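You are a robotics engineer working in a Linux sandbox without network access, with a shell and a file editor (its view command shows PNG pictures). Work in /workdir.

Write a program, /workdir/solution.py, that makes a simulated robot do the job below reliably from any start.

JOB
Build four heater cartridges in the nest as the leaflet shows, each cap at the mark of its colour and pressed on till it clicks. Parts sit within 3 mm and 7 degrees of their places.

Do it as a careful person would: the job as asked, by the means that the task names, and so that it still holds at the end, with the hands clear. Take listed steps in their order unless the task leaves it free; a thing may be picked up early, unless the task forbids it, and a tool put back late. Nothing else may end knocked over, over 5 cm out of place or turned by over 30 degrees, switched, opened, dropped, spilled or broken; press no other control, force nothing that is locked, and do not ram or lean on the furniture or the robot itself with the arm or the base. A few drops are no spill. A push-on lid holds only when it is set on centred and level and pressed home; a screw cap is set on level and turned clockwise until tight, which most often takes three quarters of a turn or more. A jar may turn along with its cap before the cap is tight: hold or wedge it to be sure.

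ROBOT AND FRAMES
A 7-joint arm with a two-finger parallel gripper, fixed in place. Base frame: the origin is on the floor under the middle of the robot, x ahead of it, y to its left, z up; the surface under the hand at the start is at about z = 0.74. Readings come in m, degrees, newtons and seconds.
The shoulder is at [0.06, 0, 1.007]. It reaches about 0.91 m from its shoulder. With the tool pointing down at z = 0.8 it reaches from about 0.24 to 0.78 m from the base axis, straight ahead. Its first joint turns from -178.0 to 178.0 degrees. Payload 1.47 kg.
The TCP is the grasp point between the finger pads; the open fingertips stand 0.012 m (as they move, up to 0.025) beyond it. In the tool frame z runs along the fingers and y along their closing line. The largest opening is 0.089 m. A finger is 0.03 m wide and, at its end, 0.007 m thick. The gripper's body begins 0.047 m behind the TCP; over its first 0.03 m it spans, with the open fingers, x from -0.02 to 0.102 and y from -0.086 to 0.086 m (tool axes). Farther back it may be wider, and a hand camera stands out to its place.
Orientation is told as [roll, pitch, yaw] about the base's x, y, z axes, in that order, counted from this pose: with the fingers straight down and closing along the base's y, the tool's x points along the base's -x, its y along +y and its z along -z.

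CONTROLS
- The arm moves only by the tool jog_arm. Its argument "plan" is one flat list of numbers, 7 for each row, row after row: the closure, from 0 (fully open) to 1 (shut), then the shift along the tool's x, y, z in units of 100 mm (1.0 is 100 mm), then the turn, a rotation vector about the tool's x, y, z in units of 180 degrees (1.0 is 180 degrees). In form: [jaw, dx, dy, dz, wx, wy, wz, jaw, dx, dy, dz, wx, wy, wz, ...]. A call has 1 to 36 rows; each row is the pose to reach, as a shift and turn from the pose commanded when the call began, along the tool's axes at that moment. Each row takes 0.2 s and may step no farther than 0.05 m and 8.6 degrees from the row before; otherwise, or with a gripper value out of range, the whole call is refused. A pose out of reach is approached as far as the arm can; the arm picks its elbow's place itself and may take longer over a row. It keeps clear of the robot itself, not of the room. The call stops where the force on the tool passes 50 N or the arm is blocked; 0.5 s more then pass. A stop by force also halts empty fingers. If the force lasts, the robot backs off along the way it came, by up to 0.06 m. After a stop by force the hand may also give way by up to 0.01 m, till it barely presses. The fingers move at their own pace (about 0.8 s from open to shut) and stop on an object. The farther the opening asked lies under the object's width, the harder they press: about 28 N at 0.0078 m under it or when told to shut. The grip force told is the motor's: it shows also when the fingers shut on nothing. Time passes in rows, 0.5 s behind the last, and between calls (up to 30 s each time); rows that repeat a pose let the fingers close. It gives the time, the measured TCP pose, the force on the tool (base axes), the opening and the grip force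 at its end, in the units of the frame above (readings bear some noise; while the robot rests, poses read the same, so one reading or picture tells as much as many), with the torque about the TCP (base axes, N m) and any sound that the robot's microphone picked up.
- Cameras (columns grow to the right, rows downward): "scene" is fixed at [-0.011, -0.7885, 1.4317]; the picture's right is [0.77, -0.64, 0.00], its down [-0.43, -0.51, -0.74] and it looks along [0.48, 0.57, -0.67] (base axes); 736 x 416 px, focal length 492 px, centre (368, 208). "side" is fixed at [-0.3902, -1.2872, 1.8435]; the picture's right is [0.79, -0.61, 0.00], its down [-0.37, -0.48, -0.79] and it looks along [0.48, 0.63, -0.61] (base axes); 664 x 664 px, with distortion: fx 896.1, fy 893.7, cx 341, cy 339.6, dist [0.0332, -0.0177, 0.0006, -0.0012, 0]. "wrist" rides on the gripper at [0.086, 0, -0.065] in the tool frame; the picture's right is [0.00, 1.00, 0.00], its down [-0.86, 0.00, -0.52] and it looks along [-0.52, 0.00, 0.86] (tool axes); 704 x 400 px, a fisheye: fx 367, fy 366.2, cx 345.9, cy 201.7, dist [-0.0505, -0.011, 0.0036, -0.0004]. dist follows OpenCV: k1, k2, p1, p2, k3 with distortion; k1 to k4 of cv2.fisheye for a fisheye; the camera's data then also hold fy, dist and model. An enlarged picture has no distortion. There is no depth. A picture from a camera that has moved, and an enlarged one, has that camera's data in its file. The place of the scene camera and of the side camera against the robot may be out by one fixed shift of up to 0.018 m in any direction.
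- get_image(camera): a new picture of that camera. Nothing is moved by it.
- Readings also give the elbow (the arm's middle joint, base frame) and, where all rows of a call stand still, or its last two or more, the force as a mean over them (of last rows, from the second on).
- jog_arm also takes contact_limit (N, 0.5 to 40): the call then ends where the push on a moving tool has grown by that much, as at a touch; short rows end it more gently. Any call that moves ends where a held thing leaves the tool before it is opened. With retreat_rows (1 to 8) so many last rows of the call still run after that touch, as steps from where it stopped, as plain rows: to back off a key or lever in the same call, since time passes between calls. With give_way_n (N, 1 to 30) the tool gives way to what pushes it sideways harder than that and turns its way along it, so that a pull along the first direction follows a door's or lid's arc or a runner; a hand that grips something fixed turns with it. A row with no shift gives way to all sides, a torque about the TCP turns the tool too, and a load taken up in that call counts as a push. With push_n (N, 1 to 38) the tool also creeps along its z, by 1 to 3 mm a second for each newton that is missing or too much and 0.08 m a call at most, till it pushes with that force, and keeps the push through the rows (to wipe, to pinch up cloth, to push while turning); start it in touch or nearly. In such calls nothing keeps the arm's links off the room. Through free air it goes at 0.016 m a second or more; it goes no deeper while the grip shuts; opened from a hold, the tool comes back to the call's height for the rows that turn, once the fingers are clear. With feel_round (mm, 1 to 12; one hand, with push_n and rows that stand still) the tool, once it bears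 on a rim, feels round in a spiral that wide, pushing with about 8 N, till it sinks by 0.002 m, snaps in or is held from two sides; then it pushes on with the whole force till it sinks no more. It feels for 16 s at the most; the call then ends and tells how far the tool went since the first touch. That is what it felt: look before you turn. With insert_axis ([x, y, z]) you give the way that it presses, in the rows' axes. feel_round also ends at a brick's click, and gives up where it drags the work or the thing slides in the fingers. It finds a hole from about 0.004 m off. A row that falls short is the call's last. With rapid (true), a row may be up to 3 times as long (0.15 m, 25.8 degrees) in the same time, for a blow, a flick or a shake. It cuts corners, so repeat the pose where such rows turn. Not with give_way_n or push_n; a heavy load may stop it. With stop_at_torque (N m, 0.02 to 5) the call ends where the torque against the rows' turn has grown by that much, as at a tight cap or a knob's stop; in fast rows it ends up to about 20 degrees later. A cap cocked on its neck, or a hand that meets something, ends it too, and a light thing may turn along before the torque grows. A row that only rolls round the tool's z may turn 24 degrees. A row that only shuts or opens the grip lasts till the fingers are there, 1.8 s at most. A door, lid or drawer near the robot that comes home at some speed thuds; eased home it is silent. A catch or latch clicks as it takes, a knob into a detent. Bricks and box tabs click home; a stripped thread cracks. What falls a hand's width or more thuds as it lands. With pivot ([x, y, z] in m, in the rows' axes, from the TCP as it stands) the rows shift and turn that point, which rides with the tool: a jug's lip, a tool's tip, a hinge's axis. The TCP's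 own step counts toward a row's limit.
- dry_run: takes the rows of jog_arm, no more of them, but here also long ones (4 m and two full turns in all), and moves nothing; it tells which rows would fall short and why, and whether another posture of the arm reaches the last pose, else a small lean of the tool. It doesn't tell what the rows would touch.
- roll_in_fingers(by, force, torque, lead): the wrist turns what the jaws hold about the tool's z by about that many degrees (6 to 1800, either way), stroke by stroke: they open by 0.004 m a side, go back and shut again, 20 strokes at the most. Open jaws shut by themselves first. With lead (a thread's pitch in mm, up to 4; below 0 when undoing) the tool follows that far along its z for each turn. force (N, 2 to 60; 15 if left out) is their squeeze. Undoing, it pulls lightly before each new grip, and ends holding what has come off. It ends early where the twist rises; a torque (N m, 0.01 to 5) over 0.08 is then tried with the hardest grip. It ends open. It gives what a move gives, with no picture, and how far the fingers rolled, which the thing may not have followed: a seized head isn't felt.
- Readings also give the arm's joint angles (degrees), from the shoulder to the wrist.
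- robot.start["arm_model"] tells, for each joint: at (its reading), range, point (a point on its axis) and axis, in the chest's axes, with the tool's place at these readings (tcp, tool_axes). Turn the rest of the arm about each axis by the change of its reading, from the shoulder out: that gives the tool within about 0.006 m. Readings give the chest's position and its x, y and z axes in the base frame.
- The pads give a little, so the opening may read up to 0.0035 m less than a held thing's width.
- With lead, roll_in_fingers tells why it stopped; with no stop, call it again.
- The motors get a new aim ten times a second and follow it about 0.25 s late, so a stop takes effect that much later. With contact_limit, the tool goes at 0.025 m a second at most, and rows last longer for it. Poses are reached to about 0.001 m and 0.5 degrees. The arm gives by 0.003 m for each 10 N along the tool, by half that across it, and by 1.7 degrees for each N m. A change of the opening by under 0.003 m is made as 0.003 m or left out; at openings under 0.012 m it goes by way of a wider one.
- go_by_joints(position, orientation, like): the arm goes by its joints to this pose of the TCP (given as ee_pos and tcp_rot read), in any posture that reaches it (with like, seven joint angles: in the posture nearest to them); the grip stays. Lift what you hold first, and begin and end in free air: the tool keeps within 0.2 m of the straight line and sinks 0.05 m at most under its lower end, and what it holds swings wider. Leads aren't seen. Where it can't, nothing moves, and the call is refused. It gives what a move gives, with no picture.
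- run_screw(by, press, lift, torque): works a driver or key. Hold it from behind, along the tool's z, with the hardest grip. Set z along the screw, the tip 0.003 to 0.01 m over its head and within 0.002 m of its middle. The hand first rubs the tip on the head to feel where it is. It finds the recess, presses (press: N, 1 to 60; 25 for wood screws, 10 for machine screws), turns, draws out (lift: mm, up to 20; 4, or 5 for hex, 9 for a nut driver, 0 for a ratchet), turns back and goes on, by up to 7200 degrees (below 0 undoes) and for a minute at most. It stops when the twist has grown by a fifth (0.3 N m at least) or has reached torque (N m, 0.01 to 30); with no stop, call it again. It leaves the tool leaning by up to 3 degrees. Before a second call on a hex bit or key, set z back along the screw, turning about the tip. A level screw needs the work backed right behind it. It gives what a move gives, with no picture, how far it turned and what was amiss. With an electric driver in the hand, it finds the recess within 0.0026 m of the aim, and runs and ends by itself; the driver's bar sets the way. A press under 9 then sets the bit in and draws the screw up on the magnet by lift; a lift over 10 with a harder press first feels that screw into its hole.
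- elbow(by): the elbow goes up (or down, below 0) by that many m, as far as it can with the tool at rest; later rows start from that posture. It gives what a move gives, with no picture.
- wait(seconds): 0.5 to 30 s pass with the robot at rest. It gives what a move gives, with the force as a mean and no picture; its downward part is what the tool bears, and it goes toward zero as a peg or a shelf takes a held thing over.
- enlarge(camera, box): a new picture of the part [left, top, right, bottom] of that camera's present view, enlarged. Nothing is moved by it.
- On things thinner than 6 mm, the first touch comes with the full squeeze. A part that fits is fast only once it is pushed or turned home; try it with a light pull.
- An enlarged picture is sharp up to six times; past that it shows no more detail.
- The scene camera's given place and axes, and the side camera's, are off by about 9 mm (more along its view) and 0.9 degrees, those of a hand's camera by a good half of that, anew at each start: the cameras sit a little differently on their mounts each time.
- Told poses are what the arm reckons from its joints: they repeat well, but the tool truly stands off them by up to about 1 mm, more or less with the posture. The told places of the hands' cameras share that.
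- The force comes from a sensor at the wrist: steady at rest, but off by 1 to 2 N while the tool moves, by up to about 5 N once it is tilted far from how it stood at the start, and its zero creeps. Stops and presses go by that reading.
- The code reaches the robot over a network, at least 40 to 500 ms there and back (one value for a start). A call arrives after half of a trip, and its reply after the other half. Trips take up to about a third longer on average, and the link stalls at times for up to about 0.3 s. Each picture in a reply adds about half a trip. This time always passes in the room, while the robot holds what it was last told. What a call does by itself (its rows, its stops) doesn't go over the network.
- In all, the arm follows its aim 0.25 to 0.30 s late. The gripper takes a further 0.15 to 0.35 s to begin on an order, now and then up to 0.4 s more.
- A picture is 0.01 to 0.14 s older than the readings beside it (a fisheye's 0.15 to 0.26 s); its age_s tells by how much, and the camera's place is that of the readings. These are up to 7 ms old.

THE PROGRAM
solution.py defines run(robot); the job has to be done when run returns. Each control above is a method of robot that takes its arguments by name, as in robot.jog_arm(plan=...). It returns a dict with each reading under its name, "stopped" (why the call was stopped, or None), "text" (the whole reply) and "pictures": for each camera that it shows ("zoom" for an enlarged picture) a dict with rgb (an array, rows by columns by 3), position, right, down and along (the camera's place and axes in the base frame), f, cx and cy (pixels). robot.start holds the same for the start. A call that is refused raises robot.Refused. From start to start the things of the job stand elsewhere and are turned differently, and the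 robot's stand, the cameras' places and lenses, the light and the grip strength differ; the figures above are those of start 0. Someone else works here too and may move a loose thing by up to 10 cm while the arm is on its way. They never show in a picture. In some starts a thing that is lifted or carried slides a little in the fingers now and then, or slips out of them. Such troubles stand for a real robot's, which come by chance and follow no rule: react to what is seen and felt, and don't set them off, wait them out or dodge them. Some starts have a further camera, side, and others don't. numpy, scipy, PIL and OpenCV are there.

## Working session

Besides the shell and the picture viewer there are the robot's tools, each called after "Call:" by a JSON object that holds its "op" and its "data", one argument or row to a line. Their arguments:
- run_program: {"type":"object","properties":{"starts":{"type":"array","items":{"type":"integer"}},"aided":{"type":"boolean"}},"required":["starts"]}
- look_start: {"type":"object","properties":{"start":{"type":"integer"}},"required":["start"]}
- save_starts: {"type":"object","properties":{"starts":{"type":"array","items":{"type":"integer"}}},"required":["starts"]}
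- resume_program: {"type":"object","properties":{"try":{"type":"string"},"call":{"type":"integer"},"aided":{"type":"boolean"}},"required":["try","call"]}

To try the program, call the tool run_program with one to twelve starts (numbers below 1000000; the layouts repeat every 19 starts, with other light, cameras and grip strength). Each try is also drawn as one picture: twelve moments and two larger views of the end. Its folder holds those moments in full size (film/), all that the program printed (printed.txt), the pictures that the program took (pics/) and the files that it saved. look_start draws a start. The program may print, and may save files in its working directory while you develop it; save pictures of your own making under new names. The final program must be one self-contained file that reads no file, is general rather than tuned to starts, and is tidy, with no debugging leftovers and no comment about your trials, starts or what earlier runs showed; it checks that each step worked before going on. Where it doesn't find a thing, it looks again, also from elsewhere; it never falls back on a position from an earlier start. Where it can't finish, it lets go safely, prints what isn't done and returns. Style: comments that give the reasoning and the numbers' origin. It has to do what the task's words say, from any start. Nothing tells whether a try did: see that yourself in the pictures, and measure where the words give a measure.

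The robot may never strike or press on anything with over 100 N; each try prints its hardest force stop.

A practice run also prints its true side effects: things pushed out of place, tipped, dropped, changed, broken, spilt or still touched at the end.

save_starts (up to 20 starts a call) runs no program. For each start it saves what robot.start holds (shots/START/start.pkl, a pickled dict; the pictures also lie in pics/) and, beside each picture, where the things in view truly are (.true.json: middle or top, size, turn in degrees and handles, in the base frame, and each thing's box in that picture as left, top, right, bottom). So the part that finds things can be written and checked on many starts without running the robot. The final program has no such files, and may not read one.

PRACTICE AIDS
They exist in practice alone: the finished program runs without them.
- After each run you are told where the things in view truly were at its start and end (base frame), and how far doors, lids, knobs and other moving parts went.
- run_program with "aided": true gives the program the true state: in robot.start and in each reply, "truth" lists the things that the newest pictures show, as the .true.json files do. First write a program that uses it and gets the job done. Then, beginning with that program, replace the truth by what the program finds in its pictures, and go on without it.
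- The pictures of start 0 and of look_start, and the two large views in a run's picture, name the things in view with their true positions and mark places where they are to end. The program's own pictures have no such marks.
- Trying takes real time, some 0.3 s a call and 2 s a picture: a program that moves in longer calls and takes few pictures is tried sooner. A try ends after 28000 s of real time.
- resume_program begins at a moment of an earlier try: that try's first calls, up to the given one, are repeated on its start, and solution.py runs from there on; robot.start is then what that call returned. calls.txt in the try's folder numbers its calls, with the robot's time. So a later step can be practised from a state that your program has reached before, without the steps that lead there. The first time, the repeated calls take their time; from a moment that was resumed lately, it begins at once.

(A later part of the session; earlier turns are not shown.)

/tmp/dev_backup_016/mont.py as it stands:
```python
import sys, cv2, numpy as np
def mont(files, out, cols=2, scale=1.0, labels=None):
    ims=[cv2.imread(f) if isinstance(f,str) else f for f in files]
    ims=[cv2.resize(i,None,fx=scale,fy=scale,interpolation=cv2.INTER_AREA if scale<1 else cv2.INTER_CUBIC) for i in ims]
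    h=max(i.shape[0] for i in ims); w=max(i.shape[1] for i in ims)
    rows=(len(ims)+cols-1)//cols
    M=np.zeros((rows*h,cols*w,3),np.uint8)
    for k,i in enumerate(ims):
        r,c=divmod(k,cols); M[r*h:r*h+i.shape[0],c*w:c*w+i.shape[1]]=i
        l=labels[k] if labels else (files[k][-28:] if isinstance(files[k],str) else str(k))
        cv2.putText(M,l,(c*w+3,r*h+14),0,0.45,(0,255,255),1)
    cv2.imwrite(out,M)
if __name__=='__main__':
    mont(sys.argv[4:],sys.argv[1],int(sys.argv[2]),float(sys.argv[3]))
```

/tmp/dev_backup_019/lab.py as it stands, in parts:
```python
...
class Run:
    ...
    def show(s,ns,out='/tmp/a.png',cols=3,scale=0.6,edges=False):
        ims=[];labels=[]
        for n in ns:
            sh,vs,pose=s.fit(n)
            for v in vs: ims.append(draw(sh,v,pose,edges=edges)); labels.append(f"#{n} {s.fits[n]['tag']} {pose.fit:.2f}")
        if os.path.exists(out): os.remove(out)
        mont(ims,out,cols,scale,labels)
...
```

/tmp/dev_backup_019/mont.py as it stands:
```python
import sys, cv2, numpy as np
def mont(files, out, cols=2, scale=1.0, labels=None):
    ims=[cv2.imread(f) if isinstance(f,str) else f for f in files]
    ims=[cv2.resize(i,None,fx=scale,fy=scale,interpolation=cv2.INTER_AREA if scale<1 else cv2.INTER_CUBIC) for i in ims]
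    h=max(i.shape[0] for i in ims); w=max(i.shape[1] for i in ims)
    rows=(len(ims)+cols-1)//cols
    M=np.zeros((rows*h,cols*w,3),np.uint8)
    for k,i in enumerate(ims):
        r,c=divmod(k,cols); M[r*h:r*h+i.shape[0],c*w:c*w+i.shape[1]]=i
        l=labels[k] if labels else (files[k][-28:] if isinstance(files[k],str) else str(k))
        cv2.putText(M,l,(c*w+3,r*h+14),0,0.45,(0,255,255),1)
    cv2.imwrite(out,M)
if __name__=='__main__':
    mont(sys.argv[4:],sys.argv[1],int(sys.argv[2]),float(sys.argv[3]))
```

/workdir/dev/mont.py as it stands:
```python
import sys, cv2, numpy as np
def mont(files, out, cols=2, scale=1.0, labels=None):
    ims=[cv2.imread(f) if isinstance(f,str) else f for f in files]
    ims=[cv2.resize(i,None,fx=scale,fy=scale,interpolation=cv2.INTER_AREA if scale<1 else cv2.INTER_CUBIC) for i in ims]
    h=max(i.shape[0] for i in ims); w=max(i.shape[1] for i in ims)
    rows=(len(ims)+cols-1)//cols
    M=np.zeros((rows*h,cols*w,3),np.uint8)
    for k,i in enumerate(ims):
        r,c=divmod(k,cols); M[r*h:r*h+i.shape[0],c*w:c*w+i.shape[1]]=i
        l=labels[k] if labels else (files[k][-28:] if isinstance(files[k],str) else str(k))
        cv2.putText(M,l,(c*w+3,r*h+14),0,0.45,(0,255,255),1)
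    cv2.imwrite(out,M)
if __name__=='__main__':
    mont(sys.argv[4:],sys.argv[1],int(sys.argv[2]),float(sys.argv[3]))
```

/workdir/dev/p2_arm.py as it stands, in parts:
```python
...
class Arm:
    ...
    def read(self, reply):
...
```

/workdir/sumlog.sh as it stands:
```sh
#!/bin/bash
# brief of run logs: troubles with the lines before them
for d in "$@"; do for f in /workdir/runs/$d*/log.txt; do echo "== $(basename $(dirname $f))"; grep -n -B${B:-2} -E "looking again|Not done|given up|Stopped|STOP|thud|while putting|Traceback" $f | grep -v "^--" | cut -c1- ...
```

```bash
cd /workdir; B=2 ./sumlog.sh 020; grep -n -A40 "^contact red" runs/020_start48/log.txt | cut -c1-180 | head -60
```

```text
== 020_start47
54-  #30 t251 pick wick fit 0.90 p [0.2065 0.4657 0.7886] off-vertical 0.0 
55-    grip 15.5 26.4 f [-0.17 -0.36  0.61]
56:    STOP 256.7 stopped in row 2: the held thing left the tool; the commanded pose is now the measured one
57:blue wick: the wick is not in the fingers; looking again
62-wick blue: at [0.2067 0.4655 0.788 ] [-0. -0.  1.] fit 0.92 tilt -0 [ 0.  0. 10.] cost 0.0 
63-  #34 t325 pick wick fit 0.88 p [0.2066 0.4653 0.7885] off-vertical 0.1 
64:    STOP 330.9 stopped in row 3: the held thing left the tool; the commanded pose is now the measured one
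65:    STOP 332.6 stopped in row 3: the held thing left the tool; the commanded pose is now the measured one
66-    grip 15.2 20.8 f [ 0.03 -0.55  1.41]
67:    STOP 334.8 stopped in row 2: the held thing left the tool; the commanded pose is now the measured one
68:blue wick: the wick is not in the fingers; looking again
73-wick blue: at [0.2064 0.4649 0.788 ] [-0. -0.  1.] fit 0.91 tilt -0 [ 0.  0. 10.] cost 0.0 
74-  #38 t402 pick wick fit 0.06 p [0.2155 0.4523 0.7866] off-vertical 0.1 
75:blue wick: the wick is no longer where it was seen; looking again
81-  #42 t471 pick wick fit 0.90 p [0.2643 0.5075 0.7886] off-vertical 0.1 
82-    grip 15.2 20.5 f [-0.15 -0.35  1.02]
83:    STOP 476.6 stopped in row 2: the held thing left the tool; the commanded pose is now the measured one
84:blue wick: the wick is not in the fingers; looking again
261-    heard snap 1117.0
262-    press [-3.9 -1.4 26.1] [-0.4  0.9 -2.7] True
263:    STOP 1118.0 stopped in row 2: the held thing left the tool; the commanded pose is now the measured one
== 020_start48
119-unit yellow: at [ 0.8409 -0.0181  0.7538] [-0.02 -0.97  0.23] fit 0.51 tilt 180 [ 0.  0. 32.] cost 0.9 lay 0.9
120-  #71 t631 pick unit fit 0.34 p [ 0.8435 -0.0107  0.7538] off-vertical 76.8 
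121:yellow unit: the unit is no longer where it was seen; looking again
158-contact yellow: at [0.5111 0.0973 0.7558] [0. 0. 1.] fit 0.60 tilt -0 [ 0.  0. 18.] cost 0.0 
159-  #95 t867 pick contact fit 0.00 p [0.5195 0.0944 0.7646] off-vertical 0.0 
160:yellow contact: the contact is no longer where it was seen; looking again
166-  #99 t942 pick contact fit 0.96 p [0.5688 0.0265 0.7568] off-vertical 0.9 
167-    grip 12.3 20.4 f [-0.06 -0.17 -0.34]
168:    STOP 952.3 the held thing left the tool; the commanded pose is now the measured one
169:yellow contact: the contact is not in the fingers; looking again
186-  #110 t1239 inspect contact fit 0.58 p [0.4583 0.1371 0.7451] off-vertical 114.8 
187-stock shell: wick: unit: contact:0.58 cap:0.74,0.67,0.64,0.65 15s nest [0.4744 0.2924 0.7698] err [ 3.4 -5.2  1.3 -7.1  1.5 -1.8]
188:red contact: given up, as there is no room or reach to take the contact
237-    heard snap 1400.5
238-    press [-3.5 -1.3 21. ] [ 0.1  0.4 -1.6] True
239:    STOP 1401.9 stopped in row 2: the held thing left the tool; the commanded pose is now the measured one
240-  #128 t1406 seated cap fit 0.80 p [0.4539 0.3129 0.8174] off-vertical 0.0 off [0.  0.  0.6]
241:Not done: the red cartridge lacks its contact, cap.
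== 020_start50
== 020_start51
109-  #62 t515 pick unit fit 0.63 p [ 0.6671 -0.5046  0.7537] off-vertical 78.8 
110-    grip 7.2 27.8 f [ 0.03  0.09 -0.73]
111:    STOP 523.1 stopped in row 6: the held thing left the tool; the commanded pose is now the measured one
112:red unit: the unit is not in the fingers; looking again
209-    heard snap 915.6
210-    press [-3.9  2.9 25.2] [ 0.2  1.3 -2.8] True
211:    STOP 916.5 stopped in row 2: the held thing left the tool; the commanded pose is now the measured one
== 020_start52
56-wick blue: at [0.2187 0.4032 0.7878] [0. 0. 1.] fit 0.68 tilt -0 [ 0.  0. 10.] cost 0.0 
57-  #32 t313 pick wick fit 0.85 p [0.2191 0.4031 0.7884] off-vertical 0.0 
58:    STOP 319.8 stopped in row 3: the held thing left the tool; the commanded pose is now the measured one
66-  #37 t351 pick wick fit 0.84 p [0.18   0.4411 0.7883] off-vertical 0.0 
67-    grip 15.2 21.4 f [0.18 0.32 0.4 ]
68:    STOP 357.6 stopped in row 1: the held thing left the tool; the commanded pose is now the measured one
75-  #42 t386 pick wick fit 0.83 p [0.1474 0.4842 0.7884] off-vertical 0.0 
76-    grip 17.9 0.0 f [0.04 0.23 0.14]
77:yellow wick: the wick is not in the fingers; looking again
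84-  #47 t487 pick wick fit 0.83 p [0.1583 0.5384 0.7883] off-vertical 0.1 
85-    grip 15.2 20.5 f [-0.04 -0.21  1.44]
86:    STOP 493.9 stopped in row 2: the held thing left the tool; the commanded pose is now the measured one
92-wick red: at [0.1166 0.529  0.7878] [0. 0. 1.] fit 0.60 tilt -0 [ 0.  0. 10.] cost 0.0 
93-  #52 t522 pick wick fit 0.83 p [0.1166 0.5288 0.7883] off-vertical 0.0 
94:    STOP 528.3 stopped in row 3: the held thing left the tool; the commanded pose is now the measured one
95:    STOP 530.1 stopped in row 3: the held thing left the tool; the commanded pose is now the measured one
160-  #91 t880 pick contact fit 0.98 p [ 0.5977 -0.0503  0.757 ] off-vertical 0.0 
161-    grip 12.4 28.7 f [ 0.3  -0.04  0.36]
162:    STOP 887.7 stopped in row 2: the held thing left the tool; the commanded pose is now the measured one
163:yellow contact: the contact is not in the fingers; looking again
== 020_start54
190-    heard snap 810.4
191-    press [-1.9 -1.6 19.4] [ 0.2  0.4 -3.1] True
192:    STOP 811.5 stopped in row 2: the held thing left the tool; the commanded pose is now the measured one
212-  #113 t874 pick cap fit 0.93 p [0.719  0.0426 0.7617] off-vertical 0.0 
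213-    grip 25.0 0.1 f [ 0.59  0.58 -0.22]
214:red cap: the cap is not in the fingers; looking again
```

```bash
cd /workdir && sed -n 156,190p runs/020_start48/log.txt | cut -c1-170; sed -n 50,92p runs/020_start47/log.txt | cut -c1-150; rm -f /tmp/a.png; python3 -c "
exec(open('dev/lab.py').read())
r=Run('020_start48'); r.show([110,71],cols=3,scale=0.6)
R=np.loadtxt('runs/020_start47/reads.txt')
for a,b in ((250,262),(324,340),(470,482)): print(R[(R[:,0]>a)&(R[:,0]<b)][:,[0,1,2,3,14,15,16,17,18]])
"
```

```text
  #93 t853 held contact fit 0.73 p [0.4954 0.2718 0.8232] off-vertical 0.3 hand [-0.5 -0.3 17.9] 
  #94 t860 seated contact fit 0.85 p [0.4951 0.2716 0.8232] off-vertical 0.0 off [ 0.2 -0.3  0.4]
contact yellow: at [0.5111 0.0973 0.7558] [0. 0. 1.] fit 0.60 tilt -0 [ 0.  0. 18.] cost 0.0 
  #95 t867 pick contact fit 0.00 p [0.5195 0.0944 0.7646] off-vertical 0.0 
yellow contact: the contact is no longer where it was seen; looking again
  #96 t875 seated contact fit 0.29 p [0.4568 0.3168 0.8211] off-vertical 0.0 off [ 3.   3.9 -1.7]
  #97 t875 seated contact fit 0.29 p [0.4538 0.3179 0.8286] off-vertical 0.0 off [-0.   5.   5.9]
  #98 t933 inspect contact fit 0.85 p [0.5681 0.0264 0.7559] off-vertical 0.9 
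stock shell: wick: unit: contact:0.85,0.59 cap:0.74,0.67,0.64,0.65 13s nest [0.4744 0.2924 0.7698] err [ 3.4 -5.2  1.3 -7.1  1.5 -1.8]
contact yellow: at [0.5681 0.0264 0.7559] [-0.01  0.01  1.  ] fit 0.85 tilt -0 [ 0.  0. 18.] cost 0.0 
  #99 t942 pick contact fit 0.96 p [0.5688 0.0265 0.7568] off-vertical 0.9 
    grip 12.3 20.4 f [-0.06 -0.17 -0.34]
    STOP 952.3 the held thing left the tool; the commanded pose is now the measured one
yellow contact: the contact is not in the fingers; looking again
  #100 t960 seated contact fit 0.27 p [0.4572 0.3166 0.8217] off-vertical 0.0 off [ 3.4  3.8 -1.1]
  #101 t960 seated contact fit 0.27 p [0.4591 0.3127 0.8275] off-vertical 0.0 off [ 5.3 -0.2  4.7]
  #102 t1019 inspect contact fit 0.58 p [0.4582 0.1371 0.7451] off-vertical 114.8 
stock shell: wick: unit: contact:0.58,0.59 cap:0.74,0.67,0.64,0.65 16s nest [0.4744 0.2924 0.7698] err [ 3.4 -5.2  1.3 -7.1  1.5 -1.8]
contact yellow: at [ 0.5897 -0.0444  0.7558] [0. 0. 1.] fit 0.59 tilt -0 [ 0.  0. 18.] cost 0.0 
  #103 t1034 pick contact fit 0.97 p [ 0.5901 -0.0447  0.7569] off-vertical 0.0 
    grip 12.9 21.3 f [ 0.13 -0.14 -0.4 ]
  #104 t1047 held contact fit 0.77 p [0.4545 0.3127 0.8582] off-vertical 0.2 hand [-0.1 -0.2 18.9] 
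  #105 t1047 target unit fit 0.66 p [0.454  0.3124 0.8064] off-vertical 0.2 
    lowered: short 0.4 aim-bore [ 0.2 -0.4] err [0.7 0.3] f [ 0.2 -0.3  0.4] False
  #106 t1052 held contact fit 0.78 p [0.4542 0.3124 0.8229] off-vertical 0.3 hand [-0.2 -0.3 18.9] 
  #107 t1059 seated contact fit 0.87 p [0.4542 0.3123 0.8232] off-vertical 0.0 off [ 0.4 -0.5  0.4]
  #108 t1116 inspect contact fit 0.59 p [0.4585 0.1372 0.7451] off-vertical 114.9 
stock shell: wick: unit: contact:0.59 cap:0.74,0.64,0.65,0.67 14s nest [0.4744 0.2924 0.7698] err [ 3.4 -5.2  1.3 -7.1  1.5 -1.8]
  #109 t1178 inspect contact fit 0.58 p [0.4584 0.1373 0.7451] off-vertical 114.9 
stock shell: wick: unit: contact:0.58 cap:0.74,0.64,0.67,0.65 14s nest [0.4744 0.2924 0.7698] err [ 3.4 -5.2  1.3 -7.1  1.5 -1.8]
  #110 t1239 inspect contact fit 0.58 p [0.4583 0.1371 0.7451] off-vertical 114.8 
stock shell: wick: unit: contact:0.58 cap:0.74,0.67,0.64,0.65 15s nest [0.4744 0.2924 0.7698] err [ 3.4 -5.2  1.3 -7.1  1.5 -1.8]
red contact: given up, as there is no room or reach to take the contact
cap blue: at [0.5911 0.0808 0.7608] [0. 0. 1.] fit 0.67 tilt -0 [ 0.  0. 12.] cost 0.0 
  #111 t1251 pick cap fit 0.95 p [0.5915 0.0802 0.7617] off-vertical 0.0 
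  #28 t238 held shell fit 0.84 p [0.4845 0.3532 0.8077] off-vertical 0.3 hand [-1.4 -0.1  7.6] 
  #29 t244 seated shell fit 0.83 p [0.4853 0.3534 0.8078] off-vertical 0.0 off [ 0.3 -1.  -0.2]
    open? 72 204
wick blue: at [0.2064 0.4658 0.788 ] [0. 0. 1.] fit 0.66 tilt -0 [ 0.  0. 10.] cost 0.0 
  #30 t251 pick wick fit 0.90 p [0.2065 0.4657 0.7886] off-vertical 0.0 
    grip 15.5 26.4 f [-0.17 -0.36  0.61]
    STOP 256.7 stopped in row 2: the held thing left the tool; the commanded pose is now the measured one
blue wick: the wick is not in the fingers; looking again
  #31 t263 seated wick fit 0.20 p [0.6083 0.2302 0.7971] off-vertical 0.0 off [ 0.2 -1.3  5.1]
  #32 t263 seated wick fit 0.51 p [0.6126 0.2355 0.8229] off-vertical 0.0 off [ 4.5  4.1 30.9]
  #33 t317 inspect wick fit 0.92 p [0.2067 0.4655 0.788 ] off-vertical 0.1 
stock shell: wick:0.92,0.64,0.65,0.65 unit:0.55,0.58,0.56,0.58 contact:0.63,0.60,0.61,0.61 cap:0.75,0.70,0.69,0.71 25s nest [0.5466 0.2929 0.77  ] err
wick blue: at [0.2067 0.4655 0.788 ] [-0. -0.  1.] fit 0.92 tilt -0 [ 0.  0. 10.] cost 0.0 
  #34 t325 pick wick fit 0.88 p [0.2066 0.4653 0.7885] off-vertical 0.1 
    STOP 330.9 stopped in row 3: the held thing left the tool; the commanded pose is now the measured one
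    STOP 332.6 stopped in row 3: the held thing left the tool; the commanded pose is now the measured one
    grip 15.2 20.8 f [ 0.03 -0.55  1.41]
    STOP 334.8 stopped in row 2: the held thing left the tool; the commanded pose is now the measured one
blue wick: the wick is not in the fingers; looking again
  #35 t344 seated wick fit 0.35 p [0.6072 0.2303 0.7949] off-vertical 0.0 off [-1.  -1.1  2.9]
  #36 t344 seated wick fit 0.52 p [0.6129 0.2357 0.8233] off-vertical 0.0 off [ 4.7  4.3 31.3]
  #37 t395 inspect wick fit 0.91 p [0.2064 0.4649 0.788 ] off-vertical 0.1 
stock shell: wick:0.91,0.64,0.65,0.65 unit:0.58,0.56,0.55,0.58 contact:0.63,0.61,0.61,0.60 cap:0.75,0.70,0.71,0.69 23s nest [0.5466 0.2929 0.77  ] err
wick blue: at [0.2064 0.4649 0.788 ] [-0. -0.  1.] fit 0.91 tilt -0 [ 0.  0. 10.] cost 0.0 
  #38 t402 pick wick fit 0.06 p [0.2155 0.4523 0.7866] off-vertical 0.1 
blue wick: the wick is no longer where it was seen; looking again
  #39 t407 seated wick fit 0.39 p [0.6076 0.2285 0.7927] off-vertical 0.0 off [-0.6 -3.   0.7]
  #40 t407 seated wick fit 0.52 p [0.6126 0.2359 0.8232] off-vertical 0.0 off [ 4.5  4.5 31.2]
  #41 t465 inspect wick fit 0.85 p [0.2643 0.5076 0.788 ] off-vertical 0.1 
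stock shell: wick:0.85,0.64,0.65,0.65 unit:0.58,0.55,0.56,0.58 contact:0.63,0.61,0.61,0.60 cap:0.75,0.70,0.69,0.71 23s nest [0.5466 0.2929 0.77  ] err
wick blue: at [0.2643 0.5076 0.788 ] [-0. -0.  1.] fit 0.85 tilt -0 [ 0.  0. 10.] cost 0.0 
  #42 t471 pick wick fit 0.90 p [0.2643 0.5075 0.7886] off-vertical 0.1 
    grip 15.2 20.5 f [-0.15 -0.35  1.02]
    STOP 476.6 stopped in row 2: the held thing left the tool; the commanded pose is now the measured one
blue wick: the wick is not in the fingers; looking again
  #43 t483 seated wick fit 0.13 p [0.6078 0.2305 0.7884] off-vertical 0.0 off [-0.4 -1.  -3.6]
  #44 t483 seated wick fit 0.50 p [0.6107 0.2341 0.8185] off-vertical 0.0 off [ 2.5  2.7 26.5]
  #45 t535 inspect wick fit 0.94 p [0.2643 0.507  0.788 ] off-vertical 0.1 
stock shell: wick:0.94,0.64,0.65,0.65 unit:0.55,0.58,0.56,0.58 contact:0.60,0.63,0.61,0.61 cap:0.75,0.71,0.70,0.69 21s nest [0.5466 0.2929 0.77  ] err
wick blue: at [0.2643 0.507  0.788 ] [-0. -0.  1.] fit 0.94 tilt -0 [ 0.  0. 10.] cost 0.0 
  #46 t542 pick wick fit 0.88 p [0.2644 0.507  0.7886] off-vertical 0.1 
    grip 18.7 4.9 f [ 0.06 -0.12  1.36]
  #47 t554 held wick fit 0.74 p [0.6109 0.2308 0.8656] off-vertical 1.7 hand [ 2.7 -0.1  7.7] 
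[[250.2      0.2062   0.4652   0.8332  -0.1     -0.5      0.2      0.0355   0.1   ]
 [251.2      0.2062   0.4653   0.8332  -0.2     -0.5      0.2      0.0355   0.1   ]
 [252.6      0.2053   0.4648   0.8192  -0.1     -0.2      0.3      0.0355   0.    ]
 [254.2      0.2061   0.4648   0.7992  -0.2     -0.4      0.3      0.0355   0.2   ]
 [255.8      0.2061   0.4648   0.7999  -0.2     -0.3      0.3      0.0155  26.4   ]
 [256.7      0.206    0.4648   0.8333  -0.1     -0.2      0.2      0.0173   0.2   ]
 [257.9      0.206    0.4647   0.8333  -0.2     -0.3      0.       0.0175   0.    ]
 [259.1      0.206    0.4648   0.8334  -0.3     -0.4      0.1      0.0175   0.    ]
 [260.       0.2057   0.4648   0.8684  -0.2     -0.4      0.2      0.0175   0.1   ]
 [261.8      0.5873   0.2083   0.8901  -0.4     -0.2      0.5      0.0173   0.    ]]
[[324.3      0.2048   0.4656   0.8321   0.      -0.4      0.6      0.0367   0.    ]
 [325.4      0.2049   0.4656   0.8323   0.      -0.3      0.6      0.0367   0.    ]
 [326.8      0.2067   0.4644   0.8197   0.      -0.3      0.4      0.0367   0.    ]
 [328.4      0.2056   0.4643   0.7989   0.      -0.4      0.7      0.0367   0.    ]
 [330.9      0.2057   0.4645   0.7994   0.      -0.5      0.6      0.0213   6.9   ]
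 [332.6      0.2057   0.4643   0.7996   0.      -0.5      0.6      0.0267   0.    ]
 [333.9      0.2058   0.465    0.8002   0.3      0.1      2.4      0.0152  20.8   ]
 [334.8      0.2056   0.4645   0.8336   0.      -0.3      0.5      0.0175   0.1   ]
 [336.       0.2056   0.4645   0.8336  -0.1     -0.4      0.5      0.0175   0.    ]
 [337.1      0.2056   0.4645   0.8336  -0.1     -0.4      0.6      0.0175   0.    ]
 [338.1      0.2055   0.4644   0.8688   0.      -0.5      0.5      0.0175   0.1   ]]
[[470.1      0.2635   0.5063   0.8335  -0.2     -0.2      0.6      0.0367   0.1   ]
 [471.1      0.2636   0.5064   0.8337   0.      -0.3      0.6      0.0367   0.    ]
 [472.5      0.2642   0.5072   0.8196  -0.2     -0.4      0.7      0.0367   0.    ]
 [474.1      0.2639   0.5064   0.7986  -0.1     -0.4      0.6      0.0367   0.2   ]
 [475.7      0.2642   0.5065   0.7993  -0.3     -0.4      1.4      0.0152  20.5   ]
 [476.6      0.2628   0.5076   0.8335  -0.3     -0.3      0.6      0.018    0.    ]
 [477.8      0.2628   0.5076   0.8335  -0.3     -0.3      0.6      0.018    0.    ]
 [479.       0.2628   0.5075   0.8334  -0.2     -0.3      0.6      0.018    0.1   ]
 [480.       0.2625   0.5073   0.8686  -0.1     -0.3      0.7      0.018    0.    ]
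 [481.9      0.5863   0.2088   0.8904  -0.1     -0.2      0.6      0.018    0.    ]]
```

```bash
cd /workdir && ls && wc -l dev/p*.py
```

```text
build.sh
cache
dev
mont.py
pics
runs
sh.py
shots
solution.py
start0
sumlog.sh
  149 dev/p1_parts.py
  180 dev/p2_arm.py
  250 dev/p3_view.py
  102 dev/p4_nest.py
  242 dev/p5_bench.py
  298 dev/p6_plan.py
  566 dev/p7_build.py
 1787 total
```

View /tmp/a.png

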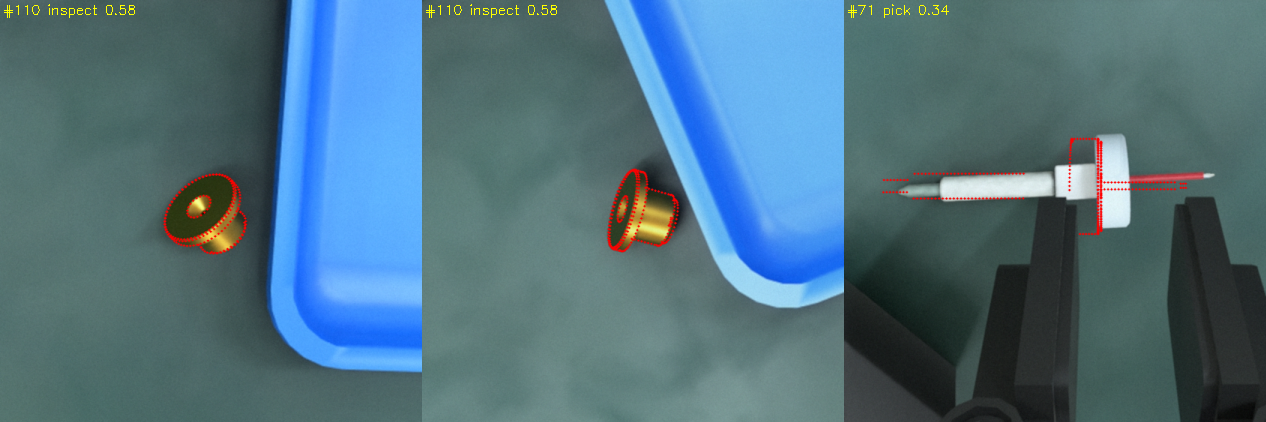

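```bash
cd /workdir && cat dev/p1_parts.py dev/p2_arm.py
```

```text
"""Builds four heater cartridges in the nest, in the leaflet's order: shells,
wicks, heater units, brass contacts, caps.

All seeing is done with the wrist camera. It is first calibrated on the nest's
colour marks; after that every part is found by fitting its known outline to
the edges in a picture: where it lies, again in the fingers, and once more in
its place. Lengths are in m and angles in degrees unless a name says otherwise.
"""
import itertools
from dataclasses import dataclass, replace
from functools import lru_cache

import cv2
import numpy as np
from scipy import ndimage
from scipy.optimize import least_squares
from scipy.spatial.transform import Rotation

MM = 0.001
X, Y, UP = np.eye(3)

# ---------------------------------------------------------------------------
# The things of the job. Sizes were measured in calibrated, enlarged pictures.
# ---------------------------------------------------------------------------
BENCH = 0.74                   # as the task tells it; the calibration measures it anew
NEST_HEIGHT = 30 * MM          # the nest's top over the bench
MARK_RISE = 0.6 * MM           # the colour marks are stuck on top of that
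MARK_SIDES = np.array([15, 33]) * MM
MARK_AREA = MARK_SIDES.prod()
PITCH = 58 * MM                # from bore to bore
BORE_BEHIND_MARK = 30 * MM
NEST_HALF_LENGTH = 120 * MM
NEST_TABS = 9 * MM             # the height of the screwed-down tabs at its ends
NEST_FRONT, NEST_BACK = -42 * MM, 30 * MM      # its long sides, from the bores
TRAY_FLOOR, TRAY_RIM = 4 * MM, 16 * MM
BOX_HEIGHT = 0.12
HUES = {"red": 0, "yellow": 23, "green": 65, "blue": 112}    # OpenCV's 0..180


@dataclass(frozen=True)
class Shape:
    """A turned part. Its sizes are in mm along the axis, from its lower end."""
    name: str
    rings: tuple        # (place, radius) of each circular edge
    barrels: tuple      # (from, to, radius) of each cylinder
    mark: float = 0     # the place on the axis that stands for the part's position
    seat: float = 0     # how high the mark is over the nest's top when built in
    grips: tuple = ()   # (place that the fingers take, how far they reach past it, its width); the usual one first
    squeeze: float = 0  # how far under that width they are told to close
    push: float = 0     # the force in N at which lowering it into its place is broken off
    rise: float = 90    # the axis's elevation when the part lies ready
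    toppled: float = 0  # and when it lies on its side
    hollow: float = 0   # the radius of the hole that one can see through
    white: bool = False     # whether its edges can vanish in a burnt-out picture
    squash: float = 1   # the share of its width that the jaws leave a soft part

    @property
    def below(self):
        """From the mark down to the lower end."""
        return self.mark * MM

    @property
    def to_middle(self):
        """From the mark down to the middle."""
        return self.below - max(barrel[1] for barrel in self.barrels) * MM / 2

    @property
    def radius(self):
        return max(barrel[2] for barrel in self.barrels) * MM

    def over_lowest(self, rise):
        """How high the mark is over the lowest point, with the axis at this elevation."""
        sin, cos = np.sin(np.radians(rise)), np.cos(np.radians(rise))
        return MM * max(radius * cos + (self.mark - place) * sin
                        for *ends, radius in self.barrels for place in ends)

    def spine(self, p, axis):
        """Points 2 mm apart along the axis, and the part's radius at each."""
        places = [(place, radius) for low, high, radius in self.barrels
                  for place in np.linspace(low, high, int((high - low) / 2) + 2)]
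        places, radii = np.array(places).T * MM
        return p + np.outer(places - self.below, axis), radii


# 8 mm under the width is the full grip; the wick is soft and so gets about 5 N.
# A shell may be pushed over its bore's chamfer, while unit and contact would swivel in the fingers.
SHELL = Shape("shell", rings=((62, 14.5), (62, 13.5), (0.4, 14.6)), barrels=((0, 62, 14.5),),
              mark=62, seat=38, grips=((53, 9, 29), (31, 9, 29), (9, 9, 29)), squeeze=8, push=13,
              hollow=13.2, white=True)
WICK = Shape("wick", rings=((44, 11.2), (43, 12.2), (44, 5.0), (42.8, 3.8), (1, 12.3), (0, 5.0), (1.2, 3.8)),
             barrels=((0, 43, 12.2),), mark=44, seat=22, grips=((37, 8, 24.4), (24, 8, 24.4)), squeeze=7, push=5,
             white=True)
UNIT = Shape("unit", rings=((61.7, 11.7), (60.9, 12.5), (53.9, 12.5), (61.7, 3.2)),
             barrels=((3, 11, 1.6), (11, 42, 3.25), (53.8, 60.9, 12.5), (61.7, 82.3, 0.9), (82.3, 85, 0.55)),
             mark=57.3, seat=36.6, grips=((57.3, 9, 25),), squeeze=8, push=4, rise=12.3, toppled=12.3,
             white=True)
CONTACT = Shape("contact",
                rings=((12, 5.55), (10.8, 6.5), (12, 1.15), (2.4, 10), (0.4, 10), (0, 9.7), (0, 3.25)),
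                barrels=((0, 2.4, 10), (2.4, 10.8, 6.45)), mark=12, seat=53,
                grips=((8.5, 3.7, 13), (1.2, 5, 20)), squeeze=8, push=4, toppled=-22)
CAP = Shape("cap", rings=((17, 15.3), (15.6, 16.7), (17, 7.1), (0.2, 16.8), (0, 15.2)), barrels=((0, 15.6, 16.7),),
            mark=17, seat=47, grips=((10.5, 6.5, 33.4), (5, 6.5, 33.4)), squeeze=8, push=7, hollow=7.1)
STEPS = (SHELL, WICK, UNIT, CONTACT, CAP)
# A bore's chamfered mouth, and the nest's body round it.
BORE = Shape("bore", rings=((0, 16.2),), barrels=((-1, 0, 16.2),))
BLOCK = Shape("block", rings=(), barrels=((-26, 0, 29),), hollow=15.8)
WIRE_END = 28 * MM              # from a unit's mark to the tip of its wire
WIRE_TOP = UNIT.seat * MM + WIRE_END
CAP_PROUD = 5 * MM              # the most that a cap stands over its seat before it is pressed


class Trouble(Exception):
    """A step did not work out; the message says what was seen or felt."""


class GiveUp(Exception):
    """The job can't be finished; the message says why."""


def unit_vector(v):
    return v / np.maximum(np.linalg.norm(v, axis=-1, keepdims=True), 1e-12)


def turn(axis, degrees):
    return Rotation.from_rotvec(unit_vector(np.asarray(axis, float)) * np.radians(degrees)).as_matrix()


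def heading(degrees, rise=0.0):
    """The direction with this azimuth and elevation."""
    a, e = np.radians(degrees), np.radians(rise)
    return np.array([np.cos(a) * np.cos(e), np.sin(a) * np.cos(e), np.sin(e)])


def azimuth(v):
    return np.degrees(np.arctan2(v[1], v[0]))


def angle_between(a, b):
    return np.degrees(np.arccos(np.clip(unit_vector(a) @ unit_vector(b), -1, 1)))


def at_height(p, z):
    return np.array([p[0], p[1], z])


def apart(a, b):
    """Distance as seen from above."""
    return np.linalg.norm((np.asarray(a) - b)[..., :2], axis=-1)


# ---------------------------------------------------------------------------
# The arm and its gripper
# ---------------------------------------------------------------------------
FULL_OPENING = 89 * MM
FINGER_HALF_WIDTH = 15 * MM
FINGERS_DOWN = np.diag([-1.0, 1, -1])      # the tool's axes at roll, pitch and yaw 0


def fingertip(gap):
    """How far the fingertips stand beyond the TCP: they swing on 55 mm links
    (fitted to touches of the bench at five openings)."""
    return 25.1 * MM - 55 * MM + np.sqrt((55 * MM) ** 2 - (gap / 2 - 9.5 * MM) ** 2)


def finger_boxes(gap):
    """Corners, in the tool frame, of each finger's 7 mm blade and the thicker part behind it."""
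    tip, boxes = fingertip(gap), []
    for thickness, front, back in ((7 * MM, 0, 22 * MM), (16 * MM, 22 * MM, 75 * MM)):
        for inner in (gap / 2, -gap / 2 - thickness):
            boxes.append((np.array([-FINGER_HALF_WIDTH, inner, tip - back]),
                          np.array([FINGER_HALF_WIDTH, inner + thickness, tip - front])))
    return boxes


def roll_pitch_yaw(R):
    """The tool's axes as the robot tells them. The yaw is taken out first, so that level fingers are no special case."""
    R = R @ FINGERS_DOWN
    yaw = azimuth(R[:, 0])
    R = turn(UP, -yaw) @ R
    return np.degrees([np.arctan2(-R[1, 2], R[1, 1]), np.arctan2(-R[2, 0], R[0, 0])]).tolist() + [float(yaw)]


def hand_facing(camera_azimuth, lean=0.0):
    """The tool's axes with the fingers down, or leaning toward the camera's side."""
    return turn(UP, camera_azimuth) @ turn(Y, -lean) @ np.diag([1.0, -1, -1])


class Kinematics:
    """The arm's model, worked for many poses at once."""

    def __init__(self, start):
        model = start["arm_model"]
        chest, origin = np.array(start["chest axes"]).T, np.array(start["chest position"])
        self.at, self.limits = np.radians(model["at"]), np.radians(model["range"])
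        self.points = np.array(model["point"]) @ chest.T + origin
        self.axes = unit_vector(np.array(model["axis"]) @ chest.T)
        self.tcp = chest @ model["tcp"] + origin
        self.tool = Rotation.from_matrix(chest @ np.array(model["tool_axes"]).T).as_matrix()
        self.shoulder = self.points[1]
        bends = np.outer(np.linspace(0, 1, 50), np.eye(7)[3])
        self.span = np.linalg.norm(self.forward(bends)[2][:, 5] - self.shoulder, axis=1).max()

    def forward(self, q):
        """The tool's places and axes, and each joint's point and axis."""
        R, shift = np.tile(np.eye(3), (len(q), 1, 1)), np.zeros((len(q), 3))
        points, axes = [], []
        for i, (point, axis) in enumerate(zip(self.points, self.axes)):
            points.append(R @ point + shift)
            axes.append(R @ axis)
            R = R @ Rotation.from_rotvec(np.outer(q[:, i] - self.at[i], axis)).as_matrix()
            shift = points[-1] - R @ point
        return R @ self.tcp + shift, R @ self.tool, np.stack(points, 1), np.stack(axes, 1)

    def solve(self, p, R):
        """For each pose the easiest joint angles with the elbow up, their strain
        (inf: out of reach) and the wrist's place."""
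        postures = [self.descend(p, R, wrist_bend) for wrist_bend in (1.0, -0.8)]
        q, strain, wrist = (np.array(values) for values in zip(*postures))
        easier = np.argmin(strain, axis=0), np.arange(len(p))
        return q[easier], strain[easier], wrist[easier]

    def descend(self, p, R, wrist_bend):
        """Damped least squares from the posture that faces each pose."""
        outward = np.arctan2(*(p - self.shoulder)[:, 1::-1].T)
        facing = np.arctan2(-R[:, 0, 1], R[:, 1, 1]) + np.pi
        q = np.tile([0, 0.3, 0, 1.8, 0, wrist_bend, 0], (len(p), 1))
        q[:, 0], q[:, 6] = outward, ((outward - facing + np.pi) % (2 * np.pi) - np.pi) * (wrist_bend > 0)
        low, high = self.limits.T + np.radians([[6], [-6]])
        for step in range(36):
            now_p, now_R, points, axes = self.forward(q)
            # 0.3 m of miss counts like one radian.
            miss = np.c_[p - now_p, 0.3 * Rotation.from_matrix(R @ now_R.transpose(0, 2, 1)).as_rotvec()]
            J = np.concatenate([np.cross(axes, now_p[:, None] - points), 0.3 * axes], 2)
            elbow_up = np.diag(np.eye(7)[2]) * (2e-3 if step < 28 else 0)
            change = np.linalg.solve(J @ J.transpose(0, 2, 1) + elbow_up + 3e-4 * np.eye(7),
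                                     J @ miss[..., None] - (q @ elbow_up)[..., None])[..., 0]
            change *= 0.4 / np.maximum(np.abs(change).max(1, keepdims=True), 0.4)
            q = np.clip(q + change, low, high)
        wrist = points[:, 5]
        slack = self.span - np.linalg.norm(wrist - self.shoulder, axis=1)
        from_column = apart(wrist, self.shoulder)
        # A pole stands at the rear left of the robot's plate; the arm meets it when the wrist gets behind x = -0.02.
        from_pole = np.where(wrist[:, 1] > 0.3, wrist[:, 0] + 0.02, 1)
        strain = (0.12 * (q[:, [2, 4, 6]] ** 2).sum(1) + 0.5 * (q[:, 5] < 0)
                  + 3 * np.maximum(0, 0.4 - np.minimum(q - low, high - q)).sum(1)
                  + 30 * np.maximum(0, 0.05 - slack) + 20 * np.maximum(0, 0.25 - from_column)
                  + 10 * np.maximum(0, 0.12 - from_pole))
        # The model is good to 6 mm; wrist and column are each about 65 mm in radius.
        reached = (np.linalg.norm(miss, axis=1) < 2 * MM) & (slack > 4 * MM) & (from_column > 0.18) & (from_pole > 0)
        return q, np.where(reached, strain, np.inf), wrist


class Arm:
    """Moves by absolute poses, counted in the frame that the wrist camera is told in."""
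    ROW_SHIFT, ROW_TURN, ROWS = 45 * MM, 8.0, 32      # a little under jog_arm's limits

    def __init__(self, robot):
        self.robot, self.model = robot, Kinematics(robot.start)
        self.reading_offset = np.zeros(3)
        self.clicked = False
        self.read(robot.start)
        self.opening = self.gap

    def read(self, reply):
        self.p = np.array(reply["ee_pos"]) - self.reading_offset
        self.R = Rotation.from_euler("xyz", reply["tcp_rot"], degrees=True).as_matrix() @ FINGERS_DOWN
        self.joints = np.radians(reply["joint angles"])
        self.force = np.array(reply.get("mean force", reply["force"]))
        self.gap, self.grip_force = reply["finger_gap"], reply["grasp_force"]
        self.clicked |= any(word in str(reply.get("heard")) for word in ("snap", "click"))
        return reply["stopped"]

    def agree_with(self, view):
        """The TCP reading and the camera's told place differ by up to 1 mm; aiming goes by the camera."""
        self.reading_offset += self.p - view.tool_p
        self.p, self.R = view.tool_p, view.tool_R

    def rows(self, poses):
        jaw = np.clip(1 - self.opening / FULL_OPENING, 0, 1)
        return [float(x) for p, R in poses for x in
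                (jaw, *((p - self.p) @ self.R / 0.1), *(Rotation.from_matrix(self.R.T @ R).as_rotvec() / np.pi))]

    def line(self, p, R, start):
        """Poses one row apart on the straight way from start to a pose."""
        from_p, from_R = start
        twist = Rotation.from_matrix(from_R.T @ R).as_rotvec()
        count = 1 + int(max(np.linalg.norm(p - from_p) / self.ROW_SHIFT,
                            np.degrees(np.linalg.norm(twist)) / self.ROW_TURN))
        return [(from_p + t * (p - from_p), from_R @ Rotation.from_rotvec(t * twist).as_matrix())
                for t in np.arange(1, count + 1) / count]

    def follow(self, corners, **options):
        """Runs straight from pose to pose; gives the reason if the move was stopped."""
        poses = [(self.p, self.R)]
        for corner in corners:
            poses += self.line(*corner, start=poses[-1])
        for first in range(1, len(poses), self.ROWS):
            some = poses[first:first + self.ROWS]
            if len(self.line(*some[0], start=(self.p, self.R))) > 1:
                return "the arm fell short"
            # The last row is repeated, so that the arm has got there when it is read.
            stopped = self.read(self.robot.jog_arm(plan=self.rows(some + some[-1:]), **options))
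            if stopped:
                return stopped
        return None

    def move(self, p, R=None, **options):
        return self.follow([(p, self.R if R is None else R)], **options)

    def set_opening(self, opening):
        self.opening = opening
        # A soft part that gives way can set off the robot's alarm for a lost part, which ends the call early.
        for _ in range(3):
            if not self.read(self.robot.jog_arm(plan=self.rows([(self.p, self.R)] * 3))):
                break

    def joint_path(self, q, count=14):
        """The tool's places and axes while the joints run evenly to these angles."""
        return self.model.forward(np.linspace(self.joints, q, count))[:2]

    def swing(self, p, R, q):
        """Goes through free air into the posture q. Rows alone would let the elbow wander off."""
        try:
            return self.read(self.robot.go_by_joints(position=(p + self.reading_offset).tolist(),
                                                     orientation=roll_pitch_yaw(R), like=np.degrees(q).tolist()))
        except self.robot.Refused:
            # Straight across instead, turning as the joints would so that none runs into its stop.
            turns = self.joint_path(q)[1]
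            return self.follow(zip(np.linspace(self.p, p, len(turns))[1:], [*turns[1:-1], R]))
```

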